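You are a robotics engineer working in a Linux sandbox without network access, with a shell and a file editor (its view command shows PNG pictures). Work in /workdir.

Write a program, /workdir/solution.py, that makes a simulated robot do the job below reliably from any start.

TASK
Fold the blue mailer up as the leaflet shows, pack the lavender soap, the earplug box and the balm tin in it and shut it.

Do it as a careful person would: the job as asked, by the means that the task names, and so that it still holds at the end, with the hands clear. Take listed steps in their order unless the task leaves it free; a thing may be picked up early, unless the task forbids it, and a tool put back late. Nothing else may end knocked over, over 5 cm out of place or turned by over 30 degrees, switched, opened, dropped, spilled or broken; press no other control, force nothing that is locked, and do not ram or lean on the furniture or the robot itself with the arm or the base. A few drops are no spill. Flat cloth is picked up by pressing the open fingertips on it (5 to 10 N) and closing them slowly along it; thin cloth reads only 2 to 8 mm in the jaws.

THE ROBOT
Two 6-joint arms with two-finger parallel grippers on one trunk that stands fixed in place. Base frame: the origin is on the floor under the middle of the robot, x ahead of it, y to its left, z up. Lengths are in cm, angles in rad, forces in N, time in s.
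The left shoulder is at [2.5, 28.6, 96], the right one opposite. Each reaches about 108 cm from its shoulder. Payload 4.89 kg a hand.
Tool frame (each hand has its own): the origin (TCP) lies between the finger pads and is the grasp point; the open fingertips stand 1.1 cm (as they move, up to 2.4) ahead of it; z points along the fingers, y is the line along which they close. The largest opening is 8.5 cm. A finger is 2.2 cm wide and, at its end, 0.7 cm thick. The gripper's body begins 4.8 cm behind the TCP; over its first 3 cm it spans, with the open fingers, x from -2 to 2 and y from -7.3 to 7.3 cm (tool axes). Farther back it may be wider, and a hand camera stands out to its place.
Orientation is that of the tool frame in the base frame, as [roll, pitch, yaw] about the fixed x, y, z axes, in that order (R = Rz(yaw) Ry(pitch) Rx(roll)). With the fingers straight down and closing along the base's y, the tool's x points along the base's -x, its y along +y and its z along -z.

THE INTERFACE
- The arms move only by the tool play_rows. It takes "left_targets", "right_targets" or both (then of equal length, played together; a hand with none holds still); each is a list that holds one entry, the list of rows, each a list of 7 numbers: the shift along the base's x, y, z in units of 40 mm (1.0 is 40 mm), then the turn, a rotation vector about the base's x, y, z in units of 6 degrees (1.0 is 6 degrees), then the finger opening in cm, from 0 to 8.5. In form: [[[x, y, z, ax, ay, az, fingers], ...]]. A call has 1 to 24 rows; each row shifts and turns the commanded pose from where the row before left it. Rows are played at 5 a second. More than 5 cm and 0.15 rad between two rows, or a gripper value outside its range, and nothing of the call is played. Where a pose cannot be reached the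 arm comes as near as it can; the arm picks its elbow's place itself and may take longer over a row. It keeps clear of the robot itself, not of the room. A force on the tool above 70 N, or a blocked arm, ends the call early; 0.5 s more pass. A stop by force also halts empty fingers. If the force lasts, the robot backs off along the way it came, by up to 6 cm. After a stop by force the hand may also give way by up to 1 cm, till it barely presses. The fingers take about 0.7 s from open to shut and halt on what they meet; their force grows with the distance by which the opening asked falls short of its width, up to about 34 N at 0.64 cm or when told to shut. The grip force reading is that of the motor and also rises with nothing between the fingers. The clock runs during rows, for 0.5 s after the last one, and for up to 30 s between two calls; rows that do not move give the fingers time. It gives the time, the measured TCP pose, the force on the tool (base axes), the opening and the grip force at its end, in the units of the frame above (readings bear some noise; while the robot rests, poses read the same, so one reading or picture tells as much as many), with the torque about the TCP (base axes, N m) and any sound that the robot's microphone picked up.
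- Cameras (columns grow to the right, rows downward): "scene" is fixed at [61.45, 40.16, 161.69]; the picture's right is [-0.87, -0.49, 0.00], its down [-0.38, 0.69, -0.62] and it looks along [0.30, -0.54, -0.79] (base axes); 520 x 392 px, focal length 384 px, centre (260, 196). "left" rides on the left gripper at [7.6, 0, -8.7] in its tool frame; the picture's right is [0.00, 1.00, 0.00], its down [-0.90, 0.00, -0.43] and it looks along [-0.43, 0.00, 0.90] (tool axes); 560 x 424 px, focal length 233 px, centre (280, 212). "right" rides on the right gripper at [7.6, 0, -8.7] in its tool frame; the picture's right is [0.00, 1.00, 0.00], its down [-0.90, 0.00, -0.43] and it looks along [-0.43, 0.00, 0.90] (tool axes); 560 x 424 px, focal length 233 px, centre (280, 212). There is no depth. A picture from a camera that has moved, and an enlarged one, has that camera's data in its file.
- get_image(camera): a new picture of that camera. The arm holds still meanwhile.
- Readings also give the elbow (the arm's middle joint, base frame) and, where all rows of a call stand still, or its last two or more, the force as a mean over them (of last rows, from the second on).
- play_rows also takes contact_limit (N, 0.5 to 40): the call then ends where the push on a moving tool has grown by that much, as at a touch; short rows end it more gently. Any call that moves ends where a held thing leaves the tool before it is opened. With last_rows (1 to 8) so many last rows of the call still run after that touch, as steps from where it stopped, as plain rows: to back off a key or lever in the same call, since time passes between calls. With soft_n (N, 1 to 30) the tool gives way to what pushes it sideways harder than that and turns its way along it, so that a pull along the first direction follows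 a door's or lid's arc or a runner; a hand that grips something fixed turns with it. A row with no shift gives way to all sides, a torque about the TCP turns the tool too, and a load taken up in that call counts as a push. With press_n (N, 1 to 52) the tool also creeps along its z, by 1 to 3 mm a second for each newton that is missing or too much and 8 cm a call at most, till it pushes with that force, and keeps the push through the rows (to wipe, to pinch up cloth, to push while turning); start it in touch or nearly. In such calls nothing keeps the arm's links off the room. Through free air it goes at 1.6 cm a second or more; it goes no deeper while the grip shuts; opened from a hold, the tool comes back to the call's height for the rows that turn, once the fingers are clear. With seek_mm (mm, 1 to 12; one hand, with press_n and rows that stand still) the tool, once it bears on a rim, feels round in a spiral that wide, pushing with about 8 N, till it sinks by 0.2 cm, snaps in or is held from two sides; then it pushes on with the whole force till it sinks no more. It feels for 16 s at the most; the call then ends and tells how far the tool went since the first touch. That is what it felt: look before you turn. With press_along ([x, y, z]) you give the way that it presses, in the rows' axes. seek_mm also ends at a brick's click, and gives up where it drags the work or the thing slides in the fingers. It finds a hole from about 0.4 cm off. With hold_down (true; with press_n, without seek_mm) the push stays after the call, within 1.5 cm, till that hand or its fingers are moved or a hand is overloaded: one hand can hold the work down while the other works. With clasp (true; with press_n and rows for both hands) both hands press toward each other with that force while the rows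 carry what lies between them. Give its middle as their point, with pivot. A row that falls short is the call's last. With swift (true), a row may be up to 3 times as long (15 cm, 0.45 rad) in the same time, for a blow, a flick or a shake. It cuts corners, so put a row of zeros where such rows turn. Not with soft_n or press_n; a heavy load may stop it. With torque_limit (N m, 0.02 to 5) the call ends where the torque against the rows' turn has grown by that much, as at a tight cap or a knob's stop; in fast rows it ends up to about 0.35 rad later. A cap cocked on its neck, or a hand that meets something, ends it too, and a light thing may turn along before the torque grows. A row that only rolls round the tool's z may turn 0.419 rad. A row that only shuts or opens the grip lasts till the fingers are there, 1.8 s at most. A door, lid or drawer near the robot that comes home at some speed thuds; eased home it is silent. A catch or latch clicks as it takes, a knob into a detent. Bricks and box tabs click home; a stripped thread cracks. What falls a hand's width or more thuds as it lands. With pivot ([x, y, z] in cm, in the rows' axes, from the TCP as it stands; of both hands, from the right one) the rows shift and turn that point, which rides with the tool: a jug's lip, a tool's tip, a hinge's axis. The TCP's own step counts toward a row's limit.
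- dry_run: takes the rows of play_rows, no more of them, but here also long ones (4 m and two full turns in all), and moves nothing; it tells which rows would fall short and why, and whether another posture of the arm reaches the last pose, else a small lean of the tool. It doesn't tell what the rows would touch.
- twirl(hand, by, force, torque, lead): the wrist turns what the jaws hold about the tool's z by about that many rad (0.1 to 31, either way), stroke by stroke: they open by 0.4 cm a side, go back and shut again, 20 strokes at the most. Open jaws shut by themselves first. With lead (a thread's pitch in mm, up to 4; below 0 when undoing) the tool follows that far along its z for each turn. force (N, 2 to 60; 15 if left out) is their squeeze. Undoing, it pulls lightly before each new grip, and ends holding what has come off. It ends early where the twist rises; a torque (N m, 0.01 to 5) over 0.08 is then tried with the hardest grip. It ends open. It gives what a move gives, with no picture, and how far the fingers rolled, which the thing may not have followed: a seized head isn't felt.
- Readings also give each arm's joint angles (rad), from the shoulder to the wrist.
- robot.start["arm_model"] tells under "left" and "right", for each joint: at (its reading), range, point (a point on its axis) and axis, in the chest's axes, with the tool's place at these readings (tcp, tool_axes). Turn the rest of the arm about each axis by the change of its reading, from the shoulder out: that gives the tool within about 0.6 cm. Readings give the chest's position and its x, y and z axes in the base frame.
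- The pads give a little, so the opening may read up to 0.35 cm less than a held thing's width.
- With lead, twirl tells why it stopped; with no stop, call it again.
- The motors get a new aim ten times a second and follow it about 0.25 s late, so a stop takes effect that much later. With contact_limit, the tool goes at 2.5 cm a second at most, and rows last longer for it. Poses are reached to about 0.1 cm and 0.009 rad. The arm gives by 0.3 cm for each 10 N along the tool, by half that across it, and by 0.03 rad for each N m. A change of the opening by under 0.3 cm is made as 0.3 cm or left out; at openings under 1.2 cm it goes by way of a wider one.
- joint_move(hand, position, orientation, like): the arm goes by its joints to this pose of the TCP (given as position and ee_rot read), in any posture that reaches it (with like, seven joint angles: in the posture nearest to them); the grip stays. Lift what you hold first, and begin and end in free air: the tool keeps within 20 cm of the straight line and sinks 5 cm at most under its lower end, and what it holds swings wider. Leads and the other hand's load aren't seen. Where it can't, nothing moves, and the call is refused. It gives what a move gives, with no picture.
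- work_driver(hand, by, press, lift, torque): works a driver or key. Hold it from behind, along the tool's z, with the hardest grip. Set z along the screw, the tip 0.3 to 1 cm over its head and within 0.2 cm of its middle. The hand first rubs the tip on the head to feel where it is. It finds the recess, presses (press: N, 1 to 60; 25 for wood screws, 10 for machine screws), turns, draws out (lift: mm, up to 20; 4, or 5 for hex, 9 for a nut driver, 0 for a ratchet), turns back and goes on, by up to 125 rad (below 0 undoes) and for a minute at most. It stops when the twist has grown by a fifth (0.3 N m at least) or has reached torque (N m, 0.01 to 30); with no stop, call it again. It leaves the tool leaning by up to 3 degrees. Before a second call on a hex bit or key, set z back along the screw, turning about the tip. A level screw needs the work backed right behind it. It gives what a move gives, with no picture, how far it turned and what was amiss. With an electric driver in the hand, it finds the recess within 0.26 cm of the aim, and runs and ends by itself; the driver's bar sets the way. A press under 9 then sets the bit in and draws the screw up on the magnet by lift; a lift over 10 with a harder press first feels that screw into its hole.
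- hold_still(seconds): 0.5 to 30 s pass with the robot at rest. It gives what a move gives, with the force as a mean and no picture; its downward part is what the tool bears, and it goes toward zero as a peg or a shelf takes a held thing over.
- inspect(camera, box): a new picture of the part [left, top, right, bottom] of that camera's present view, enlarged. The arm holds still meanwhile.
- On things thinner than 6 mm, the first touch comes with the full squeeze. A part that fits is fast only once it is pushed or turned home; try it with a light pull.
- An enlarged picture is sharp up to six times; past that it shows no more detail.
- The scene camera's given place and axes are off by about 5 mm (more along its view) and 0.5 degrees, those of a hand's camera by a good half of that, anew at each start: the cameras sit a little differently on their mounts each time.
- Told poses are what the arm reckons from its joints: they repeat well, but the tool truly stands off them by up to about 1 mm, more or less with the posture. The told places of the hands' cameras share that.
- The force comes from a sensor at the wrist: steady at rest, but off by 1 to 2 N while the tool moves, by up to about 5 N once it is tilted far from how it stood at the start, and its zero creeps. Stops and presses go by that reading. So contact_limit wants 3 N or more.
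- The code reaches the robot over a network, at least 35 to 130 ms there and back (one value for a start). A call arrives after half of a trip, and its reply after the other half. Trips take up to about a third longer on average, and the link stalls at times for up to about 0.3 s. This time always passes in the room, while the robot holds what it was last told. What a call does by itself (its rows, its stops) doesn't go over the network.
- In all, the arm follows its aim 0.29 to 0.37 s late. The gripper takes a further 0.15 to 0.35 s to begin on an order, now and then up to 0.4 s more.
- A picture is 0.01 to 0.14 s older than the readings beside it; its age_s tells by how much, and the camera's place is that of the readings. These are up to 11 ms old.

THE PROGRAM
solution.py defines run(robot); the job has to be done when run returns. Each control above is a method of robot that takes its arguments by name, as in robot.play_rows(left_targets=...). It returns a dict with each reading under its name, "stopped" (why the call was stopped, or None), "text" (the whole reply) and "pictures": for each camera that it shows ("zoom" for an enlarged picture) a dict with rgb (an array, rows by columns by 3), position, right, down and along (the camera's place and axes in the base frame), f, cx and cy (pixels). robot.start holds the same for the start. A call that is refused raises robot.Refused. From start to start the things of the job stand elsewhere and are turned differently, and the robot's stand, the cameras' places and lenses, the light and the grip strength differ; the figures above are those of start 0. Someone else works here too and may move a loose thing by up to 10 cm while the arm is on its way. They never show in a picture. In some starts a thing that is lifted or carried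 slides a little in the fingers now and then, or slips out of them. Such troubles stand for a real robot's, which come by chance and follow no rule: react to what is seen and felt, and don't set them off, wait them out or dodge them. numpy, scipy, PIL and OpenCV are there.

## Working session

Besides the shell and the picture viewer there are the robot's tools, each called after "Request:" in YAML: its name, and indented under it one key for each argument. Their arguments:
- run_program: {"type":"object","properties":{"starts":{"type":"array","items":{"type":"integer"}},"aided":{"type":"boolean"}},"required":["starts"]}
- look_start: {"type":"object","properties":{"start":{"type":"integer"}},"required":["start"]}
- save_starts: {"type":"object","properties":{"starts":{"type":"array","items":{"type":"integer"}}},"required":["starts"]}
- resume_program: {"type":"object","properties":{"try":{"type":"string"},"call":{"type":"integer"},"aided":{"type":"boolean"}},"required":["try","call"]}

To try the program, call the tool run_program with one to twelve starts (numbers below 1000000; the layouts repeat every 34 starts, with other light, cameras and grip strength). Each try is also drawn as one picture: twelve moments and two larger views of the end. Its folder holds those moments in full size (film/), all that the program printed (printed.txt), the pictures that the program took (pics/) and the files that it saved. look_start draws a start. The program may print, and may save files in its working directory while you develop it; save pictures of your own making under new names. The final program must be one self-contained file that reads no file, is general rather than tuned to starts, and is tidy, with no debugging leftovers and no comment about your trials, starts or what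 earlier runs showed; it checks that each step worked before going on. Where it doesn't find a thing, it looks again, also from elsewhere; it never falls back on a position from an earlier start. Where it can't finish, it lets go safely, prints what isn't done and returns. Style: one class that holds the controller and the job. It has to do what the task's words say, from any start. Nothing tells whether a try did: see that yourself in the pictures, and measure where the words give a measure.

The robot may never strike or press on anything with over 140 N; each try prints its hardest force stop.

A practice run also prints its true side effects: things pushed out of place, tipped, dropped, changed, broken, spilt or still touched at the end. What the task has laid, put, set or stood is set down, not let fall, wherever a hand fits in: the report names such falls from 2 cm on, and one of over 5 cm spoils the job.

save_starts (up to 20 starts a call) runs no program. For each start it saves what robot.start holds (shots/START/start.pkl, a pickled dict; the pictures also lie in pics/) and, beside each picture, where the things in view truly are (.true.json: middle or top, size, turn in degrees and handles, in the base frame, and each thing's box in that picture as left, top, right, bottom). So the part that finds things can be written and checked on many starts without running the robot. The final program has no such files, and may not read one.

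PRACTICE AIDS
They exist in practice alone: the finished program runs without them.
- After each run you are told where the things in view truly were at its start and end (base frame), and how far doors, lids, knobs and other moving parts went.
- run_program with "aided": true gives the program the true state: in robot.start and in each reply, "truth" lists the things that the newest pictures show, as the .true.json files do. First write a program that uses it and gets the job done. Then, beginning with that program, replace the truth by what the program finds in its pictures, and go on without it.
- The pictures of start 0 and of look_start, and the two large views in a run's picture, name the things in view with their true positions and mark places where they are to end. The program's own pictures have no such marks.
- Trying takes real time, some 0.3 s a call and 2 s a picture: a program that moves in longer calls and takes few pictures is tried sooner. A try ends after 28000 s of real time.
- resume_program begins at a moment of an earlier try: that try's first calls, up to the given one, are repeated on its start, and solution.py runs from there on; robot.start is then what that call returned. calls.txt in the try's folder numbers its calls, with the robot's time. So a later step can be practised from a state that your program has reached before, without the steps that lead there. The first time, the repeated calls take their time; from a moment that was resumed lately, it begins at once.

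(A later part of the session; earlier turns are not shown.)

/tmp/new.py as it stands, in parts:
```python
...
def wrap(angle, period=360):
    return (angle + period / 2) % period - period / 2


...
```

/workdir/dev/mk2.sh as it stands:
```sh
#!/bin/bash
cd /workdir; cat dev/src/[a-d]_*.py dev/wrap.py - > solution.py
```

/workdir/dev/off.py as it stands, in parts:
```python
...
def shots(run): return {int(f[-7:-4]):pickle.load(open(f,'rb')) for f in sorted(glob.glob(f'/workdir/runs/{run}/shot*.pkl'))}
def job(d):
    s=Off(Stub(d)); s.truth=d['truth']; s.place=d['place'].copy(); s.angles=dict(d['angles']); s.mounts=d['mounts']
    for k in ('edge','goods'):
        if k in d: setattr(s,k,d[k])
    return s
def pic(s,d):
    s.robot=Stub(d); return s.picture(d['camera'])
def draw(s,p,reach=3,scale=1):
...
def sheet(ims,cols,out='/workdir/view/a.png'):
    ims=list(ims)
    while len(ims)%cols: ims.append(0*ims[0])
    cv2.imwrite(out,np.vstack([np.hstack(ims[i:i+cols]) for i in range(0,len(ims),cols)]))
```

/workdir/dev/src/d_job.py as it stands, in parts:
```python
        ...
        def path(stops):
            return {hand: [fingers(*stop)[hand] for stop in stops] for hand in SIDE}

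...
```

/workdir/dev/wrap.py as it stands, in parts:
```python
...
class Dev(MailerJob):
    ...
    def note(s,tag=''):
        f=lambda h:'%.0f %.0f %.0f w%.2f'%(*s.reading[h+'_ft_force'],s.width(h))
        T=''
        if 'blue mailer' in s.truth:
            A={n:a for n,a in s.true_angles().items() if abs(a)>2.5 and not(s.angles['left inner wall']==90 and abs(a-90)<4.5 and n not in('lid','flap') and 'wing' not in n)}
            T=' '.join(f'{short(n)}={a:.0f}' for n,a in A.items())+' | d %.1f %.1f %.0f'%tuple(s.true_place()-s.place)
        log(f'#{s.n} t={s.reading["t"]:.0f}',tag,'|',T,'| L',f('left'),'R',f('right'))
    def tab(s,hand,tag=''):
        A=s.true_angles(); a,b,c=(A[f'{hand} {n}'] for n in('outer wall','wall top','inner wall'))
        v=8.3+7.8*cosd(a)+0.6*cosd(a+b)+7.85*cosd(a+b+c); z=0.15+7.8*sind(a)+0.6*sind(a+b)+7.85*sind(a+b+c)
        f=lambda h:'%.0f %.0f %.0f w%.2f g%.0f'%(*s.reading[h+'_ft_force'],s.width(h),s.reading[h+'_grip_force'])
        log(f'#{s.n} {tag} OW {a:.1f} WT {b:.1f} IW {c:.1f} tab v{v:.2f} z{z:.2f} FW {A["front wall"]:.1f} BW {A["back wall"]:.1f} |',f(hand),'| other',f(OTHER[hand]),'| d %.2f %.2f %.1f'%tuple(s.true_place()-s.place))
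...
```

View /workdir/runs/003_start20/pics/001_zoom.png

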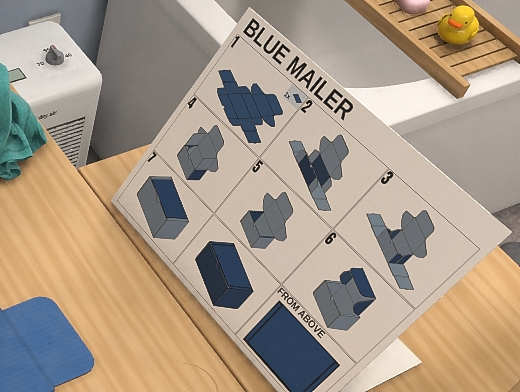

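Request:
run_program:
  starts: [205,206,209,210,212,216]
  aided: false

```text
start 205: the program crashed; ended at 262 s after 110 calls; force stops 0; side effects: post left front ear is still touched; post left back ear is still touched; post right side is still touched; post right inner is still touched; picture: runs/044_start205/film.png
truly, at the start (base frame, cm): blue mailer middle [71.5, -6.0, 74.1], turned -98.0 degrees; lavender soap middle [77.3, 30.8, 75.8], turned 96.0 degrees; blue mailer inside top [71.9, -6.1, 74.3], turned -98.0 degrees; earplug box middle [68.6, 29.8, 75.7], turned 96.0 degrees; balm tin middle [87.3, -30.5, 75.7], turned -105.0 degrees; long cork mat middle [73.2, 30.3, 74.4], turned -174.0 degrees; blue mailer right front ear middle [61.3, -14.9, 74.1], turned to -0.0 degrees (shut 90.0, open 0.0); blue mailer right wall top middle [69.2, -22.2, 74.1], turned to 0.0 degrees (shut 90.0, open 0.0); blue mailer front wall middle [62.7, -4.7, 74.1], turned to 0.0 degrees (shut 90.0, open 0.0); blue mailer right outer wall middle [69.8, -18.1, 74.1], turned to -0.0 degrees (shut 90.0, open 0.0); blue mailer right inner wall middle [68.6, -26.3, 74.1], turned to 0.0 degrees (shut 90.0, open 0.0); blue mailer left inner wall middle [74.5, 14.2, 74.2], turned to -0.0 degrees (shut 90.0, open 0.0); blue mailer left wall top middle [73.9, 10.2, 74.2], turned to 0.0 degrees (shut 90.0, open 0.0); blue mailer left front ear middle [64.2, 5.4, 74.1], turned to -0.0 degrees (shut 90.0, open 0.0); blue mailer left outer wall middle [73.3, 6.1, 74.2], turned to 0.0 degrees (shut 90.0, open 0.0); blue mailer right back ear middle [78.8, -17.5, 74.1], turned to -0.0 degrees (shut 90.0, open 0.0)
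truly, at the end (base frame, cm): blue mailer middle [60.5, -4.0, 74.3], turned -90.0 degrees; lavender soap middle [77.3, 30.8, 75.8], turned 96.0 degrees; blue mailer inside top [60.9, -4.0, 74.4], turned -90.0 degrees; earplug box middle [68.6, 29.8, 75.7], turned 96.0 degrees; balm tin middle [87.3, -30.5, 75.7], turned -105.0 degrees; blue mailer right inner wall middle [60.6, -11.7, 78.2], turned to 103.0 degrees (shut 90.0, open 0.0); blue mailer right outer wall middle [60.6, -12.3, 78.0], turned to 90.3 degrees (shut 90.0, open 0.0); blue mailer right front ear middle [57.7, -12.0, 77.8], turned to 89.9 degrees (shut 90.0, open 0.0); blue mailer left front ear middle [57.6, 4.0, 78.1], turned to 89.9 degrees (shut 90.0, open 0.0); blue mailer left back ear middle [63.4, 4.0, 78.2], turned to 89.9 degrees (shut 90.0, open 0.0); blue mailer right wall top middle [60.6, -12.0, 81.9], turned to 77.2 degrees (shut 90.0, open 0.0); blue mailer right back ear middle [63.5, -12.0, 77.9], turned to 89.9 degrees (shut 90.0, open 0.0); blue mailer left outer wall middle [60.4, 8.2, 74.4], turned to -1.4 degrees (shut 90.0, open 0.0); blue mailer left wall top middle [60.4, 12.4, 74.3], turned to 0.2 degrees (shut 90.0, open 0.0); blue mailer front wall middle [55.4, -4.1, 78.1], turned to 90.2 degrees (shut 90.0, open 0.0); blue mailer back wall middle [65.8, -4.0, 78.1], turned to 88.4 degrees (shut 90.0, open 0.0)
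truly, parts that move: blue mailer right front ear turns from 90 (shut) to 0 (open) degrees: -0 at the start, -2.2 to 171.9 on the way, 89.9 at the end; blue mailer right wall top turns from 90 (shut) to 0 (open) degrees: 0 at the start, 0 to 98.8 on the way, 77.2 at the end; blue mailer front wall turns from 90 (shut) to 0 (open) degrees: 0 at the start, -6.9 to 135.7 on the way, 90.2 at the end; blue mailer right outer wall turns from 90 (shut) to 0 (open) degrees: -0 at the start, -0 to 90.4 on the way, 90.3 at the end; blue mailer right inner wall turns from 90 (shut) to 0 (open) degrees: 0 at the start, 0 to 103 on the way, 103 at the end; blue mailer left inner wall turns from 90 (shut) to 0 (open) degrees: -0 at the start, -0 to 0.1 on the way, 0.1 at the end; blue mailer left wall top turns from 90 (shut) to 0 (open) degrees: 0 at the start, 0 to 0.3 on the way, 0.2 at the end; blue mailer left front ear turns from 90 (shut) to 0 (open) degrees: -0 at the start, -2.2 to 164.6 on the way, 89.9 at the end
Traceback (most recent call last):
  File "solution.py", line 1388, in run
    def run(robot): Dev(robot).go()
                    ~~~~~~~~~~~~~^^
  File "solution.py", line 1375, in go
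    s.first,s.last=first,last; s.run(); s.note('END'); s.picture('scene')
                               ~~~~~^^
  File "solution.py", line 1327, in run
    trouble = self.attempt(step, loose)
  File "solution.py", line 1377, in attempt
    log(f'== {getattr(step,"func",step).__name__} {getattr(step,"args","")} #{s.n}'); return super().attempt(step,loose)
                                                                                             ~~~~~~~~~~~~~~~^^^^^^^^^^^^
  File "solution.py", line 1293, in attempt
    step()
    ~~~~^^
  File "solution.py", line 969, in lock_right_side
    self.roll_in("right")
    ~~~~~~~~~~~~^^^^^^^^^
  File "solution.py", line 947, in roll_in
    self.tab(hand, "pinched")
    ~~~~~~~~^^^^^^^^^^^^^^^^^
  File "solution.py", line 1371, in tab
    log(f'#{s.n} {tag} OW {a:.1f} WT {b:.1f} IW {c:.1f} tab v{v:.2f} z{z:.2f} FW {A["front wall"]:.1f} BW {A["back wall"]:.1f} |',f(hand),'| other',f(OTHER[hand]),'| d %.2f %.2f %.1f'%tuple(s.true_place()-s.place))
                                                                                                                                                                                              ~~~~~~~~~~~~^^
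  File "solution.py", line 1358, in true_place
    m=s.truth['blue mailer']; return vec(*m['centre'][:2],wrap(m['yaw']+90))
      ~~~~~~~^^^^^^^^^^^^^^^
KeyError: 'blue mailer'

start 206: the program crashed; ended at 249 s after 99 calls; force stops 0; side effects: post is still touched; post left front ear is still touched; post left back ear is still touched; post right side is still touched; post right inner is still touched; post left side is still touched; picture: runs/044_start206/film.png
truly, at the start (base frame, cm): blue mailer middle [72.2, -11.5, 74.1], turned -84.0 degrees; lavender soap middle [85.2, 29.3, 75.8], turned 154.0 degrees; blue mailer inside top [72.6, -11.4, 74.3], turned -84.0 degrees; earplug box middle [81.3, 21.4, 75.7], turned 154.0 degrees; balm tin middle [70.8, -44.2, 75.7], turned 177.0 degrees; blue mailer right inner wall middle [74.4, -31.8, 74.1], turned to 0.0 degrees (shut 90.0, open 0.0); blue mailer right wall top middle [74.0, -27.8, 74.1], turned to 0.0 degrees (shut 90.0, open 0.0); small cork mat middle [70.8, -44.2, 74.4], turned -93.0 degrees; blue mailer right outer wall middle [73.5, -23.6, 74.1], turned to -0.0 degrees (shut 90.0, open 0.0); blue mailer right front ear middle [64.5, -22.6, 74.1], turned to -0.0 degrees (shut 90.0, open 0.0); blue mailer right back ear middle [82.1, -20.7, 74.1], turned to -0.0 degrees (shut 90.0, open 0.0); blue mailer left inner wall middle [70.0, 8.9, 74.2], turned to -0.0 degrees (shut 90.0, open 0.0); blue mailer front wall middle [63.3, -12.4, 74.1], turned to 0.0 degrees (shut 90.0, open 0.0); blue mailer left wall top middle [70.4, 4.8, 74.2], turned to 0.0 degrees (shut 90.0, open 0.0); blue mailer left front ear middle [62.3, -2.2, 74.1], turned to -0.0 degrees (shut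 90.0, open 0.0); blue mailer right lid wing middle [90.9, -19.5, 74.1], turned to 0.0 degrees (shut 90.0, open 0.0)
truly, at the end (base frame, cm): blue mailer middle [60.5, -3.7, 74.2], turned -88.0 degrees; lavender soap middle [85.2, 29.3, 75.8], turned 154.0 degrees; blue mailer inside top [60.9, -3.7, 74.4], turned -88.0 degrees; earplug box middle [81.3, 21.4, 75.7], turned 154.0 degrees; balm tin middle [70.8, -44.2, 75.7], turned 177.0 degrees; blue mailer right inner wall middle [60.8, -11.4, 78.3], turned to 110.2 degrees (shut 90.0, open 0.0); blue mailer right outer wall middle [60.9, -12.1, 78.0], turned to 90.0 degrees (shut 90.0, open 0.0); blue mailer right front ear middle [57.8, -11.9, 78.0], turned to 89.5 degrees (shut 90.0, open 0.0); blue mailer left front ear middle [57.1, 4.2, 78.1], turned to 88.7 degrees (shut 90.0, open 0.0); blue mailer left back ear middle [63.2, 4.4, 78.1], turned to 88.7 degrees (shut 90.0, open 0.0); blue mailer right wall top middle [60.9, -11.8, 82.0], turned to 69.9 degrees (shut 90.0, open 0.0); blue mailer right back ear middle [63.9, -11.6, 77.9], turned to 89.5 degrees (shut 90.0, open 0.0); blue mailer left outer wall middle [60.1, 8.5, 74.3], turned to -1.5 degrees (shut 90.0, open 0.0); blue mailer left wall top middle [59.9, 12.7, 74.2], turned to 0.8 degrees (shut 90.0, open 0.0); blue mailer front wall middle [55.2, -3.9, 78.0], turned to 86.6 degrees (shut 90.0, open 0.0); blue mailer back wall middle [65.8, -3.5, 78.1], turned to 87.7 degrees (shut 90.0, open 0.0)
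truly, parts that move: blue mailer right inner wall turns from 90 (shut) to 0 (open) degrees: 0 at the start, 0 to 110.2 on the way, 110.2 at the end; blue mailer right wall top turns from 90 (shut) to 0 (open) degrees: 0 at the start, 0 to 98.7 on the way, 69.9 at the end; blue mailer right outer wall turns from 90 (shut) to 0 (open) degrees: -0 at the start, -0 to 90.5 on the way, 90 at the end; blue mailer right front ear turns from 90 (shut) to 0 (open) degrees: -0 at the start, -1.8 to 172 on the way, 89.5 at the end; blue mailer right back ear turns from 90 (shut) to 0 (open) degrees: -0 at the start, -1.5 to 171 on the way, 89.5 at the end; blue mailer left inner wall turns from 90 (shut) to 0 (open) degrees: -0 at the start, -0 to 0.1 on the way, 0 at the end; blue mailer front wall turns from 90 (shut) to 0 (open) degrees: 0 at the start, -6.4 to 135.4 on the way, 86.6 at the end; blue mailer left wall top turns from 90 (shut) to 0 (open) degrees: 0 at the start, 0 to 0.8 on the way, 0.8 at the end
Traceback (most recent call last):
  File "solution.py", line 1388, in run
    def run(robot): Dev(robot).go()
                    ~~~~~~~~~~~~~^^
  File "solution.py", line 1375, in go
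    s.first,s.last=first,last; s.run(); s.note('END'); s.picture('scene')
                               ~~~~~^^
  File "solution.py", line 1327, in run
    trouble = self.attempt(step, loose)
  File "solution.py", line 1377, in attempt
    log(f'== {getattr(step,"func",step).__name__} {getattr(step,"args","")} #{s.n}'); return super().attempt(step,loose)
                                                                                             ~~~~~~~~~~~~~~~^^^^^^^^^^^^
  File "solution.py", line 1293, in attempt
    step()
    ~~~~^^
  File "solution.py", line 969, in lock_right_side
    self.roll_in("right")
    ~~~~~~~~~~~~^^^^^^^^^
  File "solution.py", line 947, in roll_in
    self.tab(hand, "pinched")
    ~~~~~~~~^^^^^^^^^^^^^^^^^
  File "solution.py", line 1371, in tab
    log(f'#{s.n} {tag} OW {a:.1f} WT {b:.1f} IW {c:.1f} tab v{v:.2f} z{z:.2f} FW {A["front wall"]:.1f} BW {A["back wall"]:.1f} |',f(hand),'| other',f(OTHER[hand]),'| d %.2f %.2f %.1f'%tuple(s.true_place()-s.place))
                                                                                                                                                                                              ~~~~~~~~~~~~^^
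  File "solution.py", line 1358, in true_place
    m=s.truth['blue mailer']; return vec(*m['centre'][:2],wrap(m['yaw']+90))
      ~~~~~~~^^^^^^^^^^^^^^^
KeyError: 'blue mailer'

start 209: the program crashed; ended at 268 s after 119 calls; force stops 0; side effects: post left front ear is still touched; post left back ear is still touched; post right side is still touched; post right inner is still touched; picture: runs/044_start209/film.png
truly, at the start (base frame, cm): blue mailer middle [72.2, -3.7, 74.1], turned -68.0 degrees; lavender soap middle [75.3, 27.6, 75.8], turned 26.0 degrees; blue mailer inside top [72.6, -3.5, 74.3], turned -68.0 degrees; earplug box middle [71.5, 35.5, 75.7], turned 26.0 degrees; balm tin middle [80.3, -38.3, 75.7], turned 48.0 degrees; long cork mat middle [73.4, 31.4, 74.4], turned 116.0 degrees; small cork mat middle [80.3, -38.3, 74.4], turned 138.0 degrees; blue mailer right inner wall middle [80.0, -22.6, 74.1], turned to 0.0 degrees (shut 90.0, open 0.0); blue mailer right front ear middle [67.9, -16.6, 74.1], turned to -0.0 degrees (shut 90.0, open 0.0); blue mailer right wall top middle [78.4, -18.9, 74.1], turned to 0.0 degrees (shut 90.0, open 0.0); blue mailer right outer wall middle [76.8, -15.0, 74.1], turned to -0.0 degrees (shut 90.0, open 0.0); blue mailer left inner wall middle [64.5, 15.3, 74.2], turned to -0.0 degrees (shut 90.0, open 0.0); blue mailer left wall top middle [66.0, 11.5, 74.2], turned to 0.0 degrees (shut 90.0, open 0.0); blue mailer front wall middle [63.9, -7.1, 74.1], turned to 0.0 degrees (shut 90.0, open 0.0); blue mailer left back ear middle [76.5, 9.2, 74.1], turned to 0.0 degrees (shut 90.0, open 0.0); blue mailer left outer wall middle [67.6, 7.6, 74.2], turned to 0.0 degrees (shut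 90.0, open 0.0)
truly, at the end (base frame, cm): blue mailer middle [60.9, -4.0, 74.2], turned -88.0 degrees; lavender soap middle [75.3, 27.6, 75.8], turned 26.0 degrees; blue mailer inside top [61.3, -4.0, 74.4], turned -88.0 degrees; earplug box middle [71.5, 35.5, 75.7], turned 26.0 degrees; balm tin middle [80.3, -38.3, 75.7], turned 48.0 degrees; blue mailer right inner wall middle [61.1, -11.8, 78.2], turned to 100.6 degrees (shut 90.0, open 0.0); blue mailer right outer wall middle [61.1, -12.4, 78.0], turned to 89.9 degrees (shut 90.0, open 0.0); blue mailer right front ear middle [58.1, -12.2, 77.9], turned to 89.5 degrees (shut 90.0, open 0.0); blue mailer left front ear middle [57.7, 3.8, 78.1], turned to 91.0 degrees (shut 90.0, open 0.0); blue mailer left back ear middle [63.8, 3.9, 78.2], turned to 91.0 degrees (shut 90.0, open 0.0); blue mailer right wall top middle [61.1, -12.1, 81.9], turned to 79.7 degrees (shut 90.0, open 0.0); blue mailer right back ear middle [64.3, -12.0, 78.0], turned to 89.5 degrees (shut 90.0, open 0.0); blue mailer left outer wall middle [60.6, 8.1, 74.4], turned to -0.1 degrees (shut 90.0, open 0.0); blue mailer left wall top middle [60.5, 12.3, 74.4], turned to 0.1 degrees (shut 90.0, open 0.0); blue mailer front wall middle [55.6, -4.2, 78.0], turned to 87.7 degrees (shut 90.0, open 0.0); blue mailer back wall middle [66.3, -3.9, 78.1], turned to 85.8 degrees (shut 90.0, open 0.0)
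truly, parts that move: blue mailer right inner wall turns from 90 (shut) to 0 (open) degrees: 0 at the start, 0 to 100.6 on the way, 100.6 at the end; blue mailer right front ear turns from 90 (shut) to 0 (open) degrees: -0 at the start, -1.7 to 172 on the way, 89.5 at the end; blue mailer right wall top turns from 90 (shut) to 0 (open) degrees: 0 at the start, 0 to 98.6 on the way, 79.7 at the end; blue mailer right outer wall turns from 90 (shut) to 0 (open) degrees: -0 at the start, -0 to 90.5 on the way, 89.9 at the end; blue mailer left inner wall turns from 90 (shut) to 0 (open) degrees: -0 at the start, -0 to -0 on the way, 0 at the end; blue mailer left wall top turns from 90 (shut) to 0 (open) degrees: 0 at the start, 0 to 0.1 on the way, 0.1 at the end; blue mailer front wall turns from 90 (shut) to 0 (open) degrees: 0 at the start, -6.8 to 135.3 on the way, 87.7 at the end; blue mailer left back ear turns from 90 (shut) to 0 (open) degrees: 0 at the start, -2.2 to 165.7 on the way, 91 at the end
Traceback (most recent call last):
  File "solution.py", line 1388, in run
    def run(robot): Dev(robot).go()
                    ~~~~~~~~~~~~~^^
  File "solution.py", line 1375, in go
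    s.first,s.last=first,last; s.run(); s.note('END'); s.picture('scene')
                               ~~~~~^^
  File "solution.py", line 1327, in run
    trouble = self.attempt(step, loose)
  File "solution.py", line 1377, in attempt
    log(f'== {getattr(step,"func",step).__name__} {getattr(step,"args","")} #{s.n}'); return super().attempt(step,loose)
                                                                                             ~~~~~~~~~~~~~~~^^^^^^^^^^^^
  File "solution.py", line 1293, in attempt
    step()
    ~~~~^^
  File "solution.py", line 969, in lock_right_side
    self.roll_in("right")
    ~~~~~~~~~~~~^^^^^^^^^
  File "solution.py", line 947, in roll_in
    self.tab(hand, "pinched")
    ~~~~~~~~^^^^^^^^^^^^^^^^^
  File "solution.py", line 1371, in tab
    log(f'#{s.n} {tag} OW {a:.1f} WT {b:.1f} IW {c:.1f} tab v{v:.2f} z{z:.2f} FW {A["front wall"]:.1f} BW {A["back wall"]:.1f} |',f(hand),'| other',f(OTHER[hand]),'| d %.2f %.2f %.1f'%tuple(s.true_place()-s.place))
                                                                                                                                                                                              ~~~~~~~~~~~~^^
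  File "solution.py", line 1358, in true_place
    m=s.truth['blue mailer']; return vec(*m['centre'][:2],wrap(m['yaw']+90))
      ~~~~~~~^^^^^^^^^^^^^^^
KeyError: 'blue mailer'

start 210: the program crashed; ended at 276 s after 119 calls; force stops 0; side effects: post left front ear is still touched; post left back ear is still touched; post right side is still touched; post right inner is still touched; picture: runs/044_start210/film.png
truly, at the start (base frame, cm): blue mailer middle [74.3, 1.9, 74.1], turned -124.0 degrees; lavender soap middle [77.1, 29.4, 75.8], turned 84.0 degrees; blue mailer inside top [74.6, 1.7, 74.3], turned -124.0 degrees; earplug box middle [68.4, 30.3, 75.7], turned 84.0 degrees; balm tin middle [69.8, -40.1, 75.7], turned -35.0 degrees; long cork mat middle [73.0, 29.9, 74.4], turned 174.0 degrees; blue mailer right inner wall middle [62.9, -15.0, 74.1], turned to 0.0 degrees (shut 90.0, open 0.0); blue mailer right wall top middle [65.1, -11.7, 74.1], turned to 0.0 degrees (shut 90.0, open 0.0); blue mailer left front ear middle [72.7, 15.4, 74.1], turned to -0.0 degrees (shut 90.0, open 0.0); blue mailer right outer wall middle [67.5, -8.2, 74.1], turned to -0.0 degrees (shut 90.0, open 0.0); blue mailer right back ear middle [75.9, -11.5, 74.1], turned to -0.0 degrees (shut 90.0, open 0.0); blue mailer left inner wall middle [85.8, 18.9, 74.2], turned to -0.0 degrees (shut 90.0, open 0.0); blue mailer left wall top middle [83.5, 15.5, 74.2], turned to 0.0 degrees (shut 90.0, open 0.0); blue mailer right front ear middle [61.2, -1.6, 74.1], turned to -0.0 degrees (shut 90.0, open 0.0); blue mailer left outer wall middle [81.1, 12.0, 74.2], turned to 0.0 degrees (shut 90.0, open 0.0); blue mailer front wall middle [66.9,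 6.9, 74.1], turned to 0.0 degrees (shut 90.0, open 0.0)
truly, at the end (base frame, cm): blue mailer middle [61.2, -4.0, 74.2], turned -89.0 degrees; lavender soap middle [76.8, 29.6, 75.8], turned 83.0 degrees; blue mailer inside top [61.6, -4.0, 74.4], turned -89.0 degrees; earplug box middle [68.1, 30.6, 75.7], turned 84.0 degrees; balm tin middle [69.8, -40.1, 75.7], turned -35.0 degrees; blue mailer right inner wall middle [61.3, -11.1, 78.3], turned to 92.6 degrees (shut 90.0, open 0.0); blue mailer right outer wall middle [61.3, -12.4, 78.0], turned to 89.3 degrees (shut 90.0, open 0.0); blue mailer right front ear middle [58.4, -12.1, 77.9], turned to 89.4 degrees (shut 90.0, open 0.0); blue mailer left front ear middle [58.0, 4.0, 78.1], turned to 88.1 degrees (shut 90.0, open 0.0); blue mailer left back ear middle [63.9, 4.1, 78.1], turned to 88.3 degrees (shut 90.0, open 0.0); blue mailer right wall top middle [61.3, -12.1, 82.0], turned to 78.1 degrees (shut 90.0, open 0.0); blue mailer right back ear middle [64.3, -11.9, 77.9], turned to 89.4 degrees (shut 90.0, open 0.0); blue mailer left outer wall middle [60.9, 8.2, 74.3], turned to -0.4 degrees (shut 90.0, open 0.0); blue mailer front wall middle [55.9, -4.1, 78.0], turned to 88.3 degrees (shut 90.0, open 0.0); blue mailer left wall top middle [60.8, 12.4, 74.3], turned to 0.3 degrees (shut 90.0, open 0.0); blue mailer back wall middle [66.4, -3.9, 78.1], turned to 88.7 degrees (shut 90.0, open 0.0)
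truly, parts that move: blue mailer right inner wall turns from 90 (shut) to 0 (open) degrees: 0 at the start, -0.1 to 92.6 on the way, 92.6 at the end; blue mailer right wall top turns from 90 (shut) to 0 (open) degrees: 0 at the start, 0 to 99.2 on the way, 78.1 at the end; blue mailer left front ear turns from 90 (shut) to 0 (open) degrees: -0 at the start, -0.3 to 164.5 on the way, 88.1 at the end; blue mailer right outer wall turns from 90 (shut) to 0 (open) degrees: -0 at the start, -0 to 90.4 on the way, 89.3 at the end; blue mailer right back ear turns from 90 (shut) to 0 (open) degrees: -0 at the start, -4.5 to 172 on the way, 89.4 at the end; blue mailer left inner wall turns from 90 (shut) to 0 (open) degrees: -0 at the start, -0 to 0.2 on the way, 0.2 at the end; blue mailer left wall top turns from 90 (shut) to 0 (open) degrees: 0 at the start, 0 to 0.3 on the way, 0.3 at the end; blue mailer right front ear turns from 90 (shut) to 0 (open) degrees: -0 at the start, -0.3 to 172 on the way, 89.4 at the end
Traceback (most recent call last):
  File "solution.py", line 1388, in run
    def run(robot): Dev(robot).go()
                    ~~~~~~~~~~~~~^^
  File "solution.py", line 1375, in go
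    s.first,s.last=first,last; s.run(); s.note('END'); s.picture('scene')
                               ~~~~~^^
  File "solution.py", line 1327, in run
    trouble = self.attempt(step, loose)
  File "solution.py", line 1377, in attempt
    log(f'== {getattr(step,"func",step).__name__} {getattr(step,"args","")} #{s.n}'); return super().attempt(step,loose)
                                                                                             ~~~~~~~~~~~~~~~^^^^^^^^^^^^
  File "solution.py", line 1293, in attempt
    step()
    ~~~~^^
  File "solution.py", line 969, in lock_right_side
    self.roll_in("right")
    ~~~~~~~~~~~~^^^^^^^^^
  File "solution.py", line 947, in roll_in
    self.tab(hand, "pinched")
    ~~~~~~~~^^^^^^^^^^^^^^^^^
  File "solution.py", line 1371, in tab
    log(f'#{s.n} {tag} OW {a:.1f} WT {b:.1f} IW {c:.1f} tab v{v:.2f} z{z:.2f} FW {A["front wall"]:.1f} BW {A["back wall"]:.1f} |',f(hand),'| other',f(OTHER[hand]),'| d %.2f %.2f %.1f'%tuple(s.true_place()-s.place))
                                                                                                                                                                                              ~~~~~~~~~~~~^^
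  File "solution.py", line 1358, in true_place
    m=s.truth['blue mailer']; return vec(*m['centre'][:2],wrap(m['yaw']+90))
      ~~~~~~~^^^^^^^^^^^^^^^
KeyError: 'blue mailer'

start 212: the program ran to its end; ended at 268 s after 116 calls; force stops 0; side effects: none; picture: runs/044_start212/film.png
truly, at the start (base frame, cm): blue mailer middle [71.5, -20.1, 74.1], turned -79.0 degrees; lavender soap middle [81.4, 19.5, 75.8], turned 143.0 degrees; blue mailer inside top [71.9, -20.0, 74.3], turned -79.0 degrees; earplug box middle [76.2, 12.4, 75.7], turned 143.0 degrees; balm tin middle [92.5, -50.2, 75.7], turned 2.0 degrees; blue mailer right front ear middle [64.7, -31.8, 74.1], turned to -0.0 degrees (shut 90.0, open 0.0); blue mailer right wall top middle [74.5, -36.2, 74.1], turned to 0.0 degrees (shut 90.0, open 0.0); blue mailer right outer wall middle [73.7, -32.1, 74.1], turned to -0.0 degrees (shut 90.0, open 0.0); blue mailer right inner wall middle [75.3, -40.2, 74.1], turned to 0.0 degrees (shut 90.0, open 0.0); blue mailer front wall middle [62.7, -21.7, 74.1], turned to -0.0 degrees (shut 90.0, open 0.0); blue mailer right back ear middle [82.1, -28.6, 74.1], turned to -0.0 degrees (shut 90.0, open 0.0); blue mailer left inner wall middle [67.7, 0.0, 74.2], turned to -0.0 degrees (shut 90.0, open 0.0); blue mailer back wall middle [80.4, -18.4, 74.1], turned to -0.0 degrees (shut 90.0, open 0.0); blue mailer left wall top middle [68.5, -4.0, 74.2], turned to 0.0 degrees (shut 90.0, open 0.0); blue mailer left front ear middle [60.9, -11.6, 74.1], turned to -0.0 degrees (shut 90.0, open 0.0); blue mailer right lid wing middle [90.8, -26.7, 74.1], turned to 0.0 degrees (shut 90.0, open 0.0)
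truly, at the end (base frame, cm): blue mailer middle [65.5, -16.0, 74.1], turned -88.0 degrees; lavender soap middle [81.4, 19.5, 75.8], turned 143.0 degrees; blue mailer inside top [65.9, -16.0, 74.3], turned -88.0 degrees; earplug box middle [76.2, 12.4, 75.7], turned 143.0 degrees; balm tin middle [92.5, -50.2, 75.7], turned 2.0 degrees; blue mailer left lid wing middle [73.5, -5.7, 86.3], turned to 0.0 degrees (shut 90.0, open 0.0); blue mailer right lid wing middle [74.1, -25.8, 86.3], turned to 0.0 degrees (shut 90.0, open 0.0); blue mailer left inner wall middle [64.8, 4.5, 74.2], turned to -0.0 degrees (shut 90.0, open 0.0); blue mailer right inner wall middle [66.2, -36.5, 74.2], turned to 0.0 degrees (shut 90.0, open 0.0); blue mailer left wall top middle [65.0, 0.4, 74.2], turned to 0.1 degrees (shut 90.0, open 0.0); blue mailer right wall top middle [66.1, -32.4, 74.2], turned to 0.1 degrees (shut 90.0, open 0.0); blue mailer left front ear middle [61.7, -8.2, 78.2], turned to 90.7 degrees (shut 90.0, open 0.0); blue mailer right front ear middle [62.2, -23.8, 78.2], turned to 98.7 degrees (shut 90.0, open 0.0); blue mailer left back ear middle [69.1, -7.9, 78.3], turned to 90.7 degrees (shut 90.0, open 0.0); long cork mat middle [78.9, 16.1, 74.4], turned -127.0 degrees; blue mailer left outer wall middle [65.1, -3.8, 74.1], turned to -0.0 degrees (shut 90.0, open 0.0)
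truly, parts that move: blue mailer right front ear turns from 90 (shut) to 0 (open) degrees: -0 at the start, -2.2 to 172 on the way, 98.7 at the end; blue mailer right wall top turns from 90 (shut) to 0 (open) degrees: 0 at the start, 0 to 0.1 on the way, 0.1 at the end; blue mailer right outer wall turns from 90 (shut) to 0 (open) degrees: -0 at the start, -0 to 0.1 on the way, -0 at the end; blue mailer right inner wall turns from 90 (shut) to 0 (open) degrees: 0 at the start, 0 to 0 on the way, 0 at the end; blue mailer front wall turns from 90 (shut) to 0 (open) degrees: -0 at the start, -7 to 135.6 on the way, 79.5 at the end; blue mailer right back ear turns from 90 (shut) to 0 (open) degrees: -0 at the start, -1.8 to 172 on the way, 98.9 at the end; blue mailer left inner wall turns from 90 (shut) to 0 (open) degrees: -0 at the start, -0 to -0 on the way, -0 at the end; blue mailer back wall turns from 90 (shut) to 0 (open) degrees: -0 at the start, -0.8 to 135.4 on the way, 75.3 at the end
Stopped: the right side doesn't overhang the table's edge. Not done: lock the right side, lock the left side, pack the lavender soap, pack the earplug box, pack the balm tin, crease the flap, crease the left wing, crease the right wing, shut the lid.

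start 216: the program ran to its end; ended at 366 s after 168 calls; force stops 0; side effects: none; picture: runs/044_start216/film.png
truly, at the start (base frame, cm): blue mailer middle [74.0, -15.3, 74.1], turned -60.0 degrees; lavender soap middle [86.0, 18.9, 75.8], turned 135.0 degrees; blue mailer inside top [74.3, -15.1, 74.3], turned -60.0 degrees; earplug box middle [79.8, 12.7, 75.7], turned 135.0 degrees; balm tin middle [80.2, -53.5, 75.7], turned 134.0 degrees; blue mailer left inner wall middle [63.9, 2.5, 74.2], turned to -0.0 degrees (shut 90.0, open 0.0); blue mailer left wall top middle [65.9, -1.0, 74.2], turned to 0.0 degrees (shut 90.0, open 0.0); blue mailer left outer wall middle [68.0, -4.7, 74.2], turned to 0.0 degrees (shut 90.0, open 0.0); long cork mat middle [83.1, 15.9, 74.4], turned -135.0 degrees; blue mailer left back ear middle [76.6, -2.0, 74.1], turned to 0.0 degrees (shut 90.0, open 0.0); blue mailer left front ear middle [61.2, -10.7, 74.1], turned to -0.0 degrees (shut 90.0, open 0.0); blue mailer left lid wing middle [84.5, 2.2, 74.1], turned to 0.0 degrees (shut 90.0, open 0.0); blue mailer right front ear middle [71.3, -28.6, 74.1], turned to -0.0 degrees (shut 90.0, open 0.0); blue mailer front wall middle [66.2, -19.7, 74.1], turned to 0.0 degrees (shut 90.0, open 0.0); blue mailer back wall middle [81.8, -10.9, 74.1], turned to -0.0 degrees (shut 90.0, open 0.0); blue mailer right outer wall middle [80.0, -25.9, 74.1], turned to -0.0 degrees (shut 90.0, open 0.0)
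truly, at the end (base frame, cm): blue mailer middle [65.2, -11.9, 74.1], turned -90.0 degrees; lavender soap middle [86.0, 18.9, 75.8], turned 135.0 degrees; blue mailer inside top [65.6, -12.0, 74.3], turned -90.0 degrees; earplug box middle [79.8, 12.7, 75.7], turned 135.0 degrees; balm tin middle [80.2, -53.5, 75.7], turned 134.0 degrees; blue mailer right lid wing middle [75.9, -22.0, 85.4], turned to 0.0 degrees (shut 90.0, open 0.0); blue mailer left lid wing middle [76.1, -2.0, 85.4], turned to 0.0 degrees (shut 90.0, open 0.0); blue mailer left inner wall middle [65.3, 8.5, 74.2], turned to -0.0 degrees (shut 90.0, open 0.0); blue mailer right inner wall middle [65.1, -32.4, 74.2], turned to 0.1 degrees (shut 90.0, open 0.0); blue mailer left wall top middle [65.3, 4.4, 74.2], turned to 0.1 degrees (shut 90.0, open 0.0); blue mailer right wall top middle [65.1, -28.3, 74.2], turned to 0.2 degrees (shut 90.0, open 0.0); blue mailer left front ear middle [61.7, -4.0, 78.2], turned to 90.8 degrees (shut 90.0, open 0.0); blue mailer right front ear middle [61.5, -19.4, 78.2], turned to 102.8 degrees (shut 90.0, open 0.0); blue mailer left back ear middle [70.0, -4.0, 78.5], turned to 89.5 degrees (shut 90.0, open 0.0); blue mailer left outer wall middle [65.3, 0.3, 74.2], turned to 0.0 degrees (shut 90.0, open 0.0); blue mailer right outer wall middle [65.1, -24.1, 74.2], turned to 0.0 degrees (shut 90.0, open 0.0)
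truly, parts that move: blue mailer left inner wall turns from 90 (shut) to 0 (open) degrees: -0 at the start, -0 to -0 on the way, -0 at the end; blue mailer left wall top turns from 90 (shut) to 0 (open) degrees: 0 at the start, 0 to 0.1 on the way, 0.1 at the end; blue mailer left outer wall turns from 90 (shut) to 0 (open) degrees: 0 at the start, 0 to 0.3 on the way, 0 at the end; blue mailer left back ear turns from 90 (shut) to 0 (open) degrees: 0 at the start, -2.5 to 163.3 on the way, 89.5 at the end; blue mailer left front ear turns from 90 (shut) to 0 (open) degrees: -0 at the start, -2.5 to 168.7 on the way, 90.8 at the end; blue mailer left lid wing turns from 90 (shut) to 0 (open) degrees: 0 at the start, 0 to 0 on the way, 0 at the end; blue mailer right front ear turns from 90 (shut) to 0 (open) degrees: -0 at the start, -2.5 to 172 on the way, 102.8 at the end; blue mailer front wall turns from 90 (shut) to 0 (open) degrees: 0 at the start, -6.5 to 135.8 on the way, 79.5 at the end
Stopped: the mailer isn't seen as it should be. Not done: fold the right ears, lock the right side, lock the left side, pack the lavender soap, pack the earplug box, pack the balm tin, crease the flap, crease the left wing, crease the right wing, shut the lid.
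```

```bash
cd /workdir && python3 - <<'E'
p='dev/wrap.py'; s=open(p).read()
s=s.replace("    def tab(s,hand,tag=''):\n","    def tab(s,hand,tag=''):\n        if 'blue mailer' not in s.truth: return s.note(tag)\n")
open(p,'w').write(s)
E
cut -c1-170 runs/044_start212/log.txt | grep -v "^   #" | tail -42; echo; cut -c1-170 runs/044_start216/log.txt | grep -v "^   #" | sed -n 1,75p
```

```text
   share 1.00
#22 t=29 look  |  | L -3 0 0 w0.00 R 0 2 2 w0.00
#25 t=34 confirm 353/357 |  | L -1 -1 2 w8.47 R -0 1 2 w0.00
#30 t=42 held |  | L -1 0 22 w8.55 R 0 2 1 w0.00
#32 t=51 back wall over |  | L -0 1 22 w8.55 R 4 1 7 w0.00
   share 0.98
#38 t=68 look BW=73 |  | L -3 -0 -1 w0.00 R 1 2 2 w0.00
== raise_front_wall  #38
#41 t=72 confirm 245/245 |  | L -1 -0 1 w0.00 R 0 0 1 w8.47
#44 t=77 held |  | L -2 -1 1 w0.00 R -8 -0 28 w8.55
#46 t=84 front wall over |  | L -8 -0 6 w0.00 R -6 0 28 w8.55
   share 0.96
#52 t=99 look FW=80 BW=73 |  | L -2 1 0 w0.00 R 0 2 2 w0.00
== fold_left_ears  #52
#54 t=104 confirm 83/89 |  | L -2 1 0 w0.00 R 1 -0 1 w8.53
#56 t=107 held |  | L -2 -0 -1 w0.00 R -5 -1 26 w8.55
#58 t=116 ear over |  | L -1 2 -1 w0.00 R -5 -0 25 w8.55
#62 t=130 ear over |  | L -4 1 -1 w0.00 R -4 -0 26 w8.55
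#71 t=159 round ears |  | L 0 -1 0 w4.00 R -2 -1 26 w8.55
#74 t=165 drawn down |  | L -7 2 17 w0.33 R -2 -1 25 w8.55
   share 0.91
#77 t=171 look FW=88 BW=88 LFE=91 LBE=91 |  | L -5 2 18 w0.33 R 0 2 2 w0.00
== fold_right_ears  #77
#79 t=180 ear over |  | L -2 1 17 w0.33 R 2 2 2 w0.00
#83 t=194 ear over |  | L -0 1 16 w0.33 R -1 1 1 w0.00
   share 0.92
#87 t=206 look FW=88 BW=88 LFE=91 LBE=91 RFE=100 RBE=100 |  | L -0 1 17 w0.33 R 1 3 1 w0.00
== lock_right_side  #87
#87 t=206 TROUBLE the right side doesn't overhang the table's edge |  | L -0 1 17 w0.33 R 1 3 1 w0.00
   share 0.97
#93 t=217 look FW=80 BW=74 LFE=91 LBE=91 RFE=99 RBE=99 RIW=3 |  | L -2 -0 -0 w0.00 R 0 2 2 w0.00
#95 t=227 round ears |  | L -0 -1 1 w4.00 R 0 2 2 w0.00
#98 t=232 drawn down |  | L -3 2 16 w0.33 R 0 2 2 w0.00
#98 t=232 TROUBLE the right side doesn't overhang the table's edge |  | L -3 2 16 w0.33 R 0 2 2 w0.00
   share 0.97
#104 t=242 look FW=80 BW=74 LFE=91 LBE=91 RFE=99 RBE=99 |  | L -3 -0 -0 w0.00 R 1 2 2 w0.00
#106 t=252 round ears |  | L -1 0 1 w4.00 R 1 2 2 w0.00
#109 t=258 drawn down |  | L -4 4 16 w0.33 R 1 2 2 w0.00
#109 t=258 TROUBLE the right side doesn't overhang the table's edge |  | L -4 4 16 w0.33 R 1 2 2 w0.00
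   share 0.98
#115 t=268 look FW=80 BW=74 LFE=91 LBE=91 RFE=99 RBE=99 RIW=3 |  | L -3 0 -0 w0.00 R 0 1 2 w0.00
#115 t=268 END |  | L -3 0 -0 w0.00 R 0 1 2 w0.00

== survey  #0
   share 0.99
== raise_back_wall  #12
#15 t=18 confirm 283/284 |  | L 0 1 -1 w0.00 R -0 -1 0 w0.00
   share 1.00
#22 t=28 look  |  | L -1 -0 -4 w0.00 R -1 -2 -1 w0.00
#25 t=31 confirm 273/275 |  | L -1 0 -1 w0.00 R -0 -1 -0 w0.00
   share 1.00
#32 t=41 look  |  | L -0 -0 -4 w0.00 R -1 -2 -1 w0.00
#35 t=45 confirm 271/272 |  | L -1 -0 -2 w0.00 R -0 -1 -0 w0.00
   share 1.00
#42 t=54 look  |  | L -1 -1 -4 w0.00 R -0 -2 -1 w0.00
#45 t=59 confirm 348/354 |  | L -2 0 -3 w8.53 R -0 -2 -1 w0.00
#50 t=67 held |  | L 1 2 22 w8.55 R 0 -3 -2 w0.00
#52 t=76 back wall over |  | L 2 2 21 w8.55 R 6 -1 6 w0.00
   share 0.97
#58 t=92 look BW=73 L=3 |  | L -1 -2 -4 w0.00 R -0 -2 -1 w0.00
== raise_front_wall  #58
#61 t=96 confirm 240/241 |  | L -1 1 -2 w0.00 R 0 0 1 w8.53
#64 t=101 held |  | L -1 0 -2 w0.00 R -8 -1 28 w8.55
#66 t=107 front wall over |  | L -8 2 4 w0.00 R -5 -1 26 w8.55
   share 0.96
#72 t=122 look FW=80 BW=73 L=3 |  | L -0 -1 -4 w0.00 R -0 -2 -2 w0.00
== fold_left_ears  #72
#74 t=127 confirm 75/88 |  | L -0 -1 -4 w0.00 R -0 0 0 w8.53
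#76 t=130 held |  | L -1 -0 -3 w0.00 R -7 -2 27 w8.55
#78 t=138 ear over |  | L 1 0 -3 w0.00 R -6 -2 27 w8.55
#82 t=152 ear over |  | L -2 1 -3 w0.00 R -6 -0 27 w8.55
#91 t=183 round ears |  | L -1 0 1 w4.00 R -5 -1 27 w8.55
#94 t=188 drawn down |  | L -5 1 25 w0.32 R -4 -1 26 w8.55
   share 0.95
#97 t=195 look FW=88 BW=88 L=3 LFE=91 LBE=91 |  | L -2 1 19 w0.29 R -0 -2 -2 w0.00
== fold_right_ears  #97
#99 t=203 ear over |  | L -1 1 19 w0.29 R 1 -3 -2 w0.00
#103 t=218 ear over |  | L -0 -0 18 w0.32 R -2 -2 -1 w0.00
   share 0.42
   share 0.24
   share 0.39
   share 0.24
   share 0.31
   share 0.23
#111 t=231 TROUBLE the mailer isn't seen as it should be |  | L -0 0 19 w0.32 R -0 -2 -2 w0.00
   share 0.98
#117 t=243 look FW=81 BW=62 L=3 LFE=91 LBE=91 RFE=108 RBE=97 |  | L -1 0 -3 w0.00 R -0 -2 -2 w0.00
#119 t=252 round ears |  | L 1 -0 1 w4.00 R -1 -2 -2 w0.00
#122 t=258 drawn down |  | L -2 2 18 w0.29 R -0 -2 -2 w0.00
#124 t=266 ear over |  | L -1 1 17 w0.32 R 0 -2 -2 w0.00
#128 t=279 ear over |  | L -3 0 20 w0.32 R -2 -3 -2 w0.00
   share 0.35
   share 0.24
   share 0.32
   share 0.14
   share 0.33
   share 0.14
#136 t=293 TROUBLE the mailer isn't seen as it should be |  | L -2 0 20 w0.32 R -0 -2 -2 w0.00
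   share 0.98
#142 t=303 look FW=80 BW=62 L=3 LFE=91 LBE=91 RFE=115 RBE=98 |  | L -1 -1 -4 w0.00 R -1 -2 -2 w0.00
#144 t=312 round ears |  | L 0 -0 -0 w4.00 R -0 -2 -2 w0.00
#147 t=318 drawn down |  | L 1 1 19 w0.32 R -1 -2 -1 w0.00
#149 t=327 ear over |  | L 0 2 19 w0.32 R 0 -2 -1 w0.00
#153 t=341 ear over |  | L 0 1 19 w0.32 R -1 -3 -1 w0.00
   share 0.33
   share 0.21
   share 0.38
   share 0.23
   share 0.32
   share 0.16
#161 t=355 TROUBLE the mailer isn't seen as it should be |  | L 0 1 19 w0.32 R -0 -2 -2 w0.00
   share 0.97
#167 t=366 look FW=80 BW=61 L=3 LFE=91 LBE=91 RFE=108 RBE=99 |  | L -1 -1 -3 w0.00 R -1 -2 -2 w0.00
#167 t=366 END |  | L -1 -1 -3 w0.00 R -1 -2 -2 w0.00
```

```bash
cd /workdir && cat > /tmp/v2.py <<'E'
import sys; sys.path.insert(0,'/workdir/dev')
from off import *
run=sys.argv[1]; D=shots(run); ims=[]
for k in map(int,sys.argv[2:]):
    d=D[k]; s=job(d); P=pic(s,d); ims.append(draw(s,P,scale=1.2)[20:400,90:600])
sheet(ims,3)
E
ls runs/044_start216 | tr '\n' ' '; python3 /tmp/v2.py 044_start216 72 97 107 116 117 132
```

```text
calls.txt film film.png log.txt pics printed.txt shot001.pkl shot002.pkl shot003.pkl shot005.pkl shot006.pkl shot008.pkl shot009.pkl shot011.pkl shot012.pkl shot014.pkl shot015.pkl shot021.pkl shot022.pkl shot024.pkl shot025.pkl shot031.pkl shot032.pkl shot034.pkl shot035.pkl shot041.pkl shot042.pkl shot044.pkl shot045.pkl shot057.pkl shot058.pkl shot060.pkl shot061.pkl shot071.pkl shot072.pkl shot074.pkl shot097.pkl shot107.pkl shot109.pkl shot111.pkl shot116.pkl shot117.pkl shot132.pkl shot134.pkl shot136.pkl shot141.pkl shot142.pkl shot157.pkl shot159.pkl shot161.pkl shot166.pkl shot167.pkl shot168.pkl solution.py 
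```

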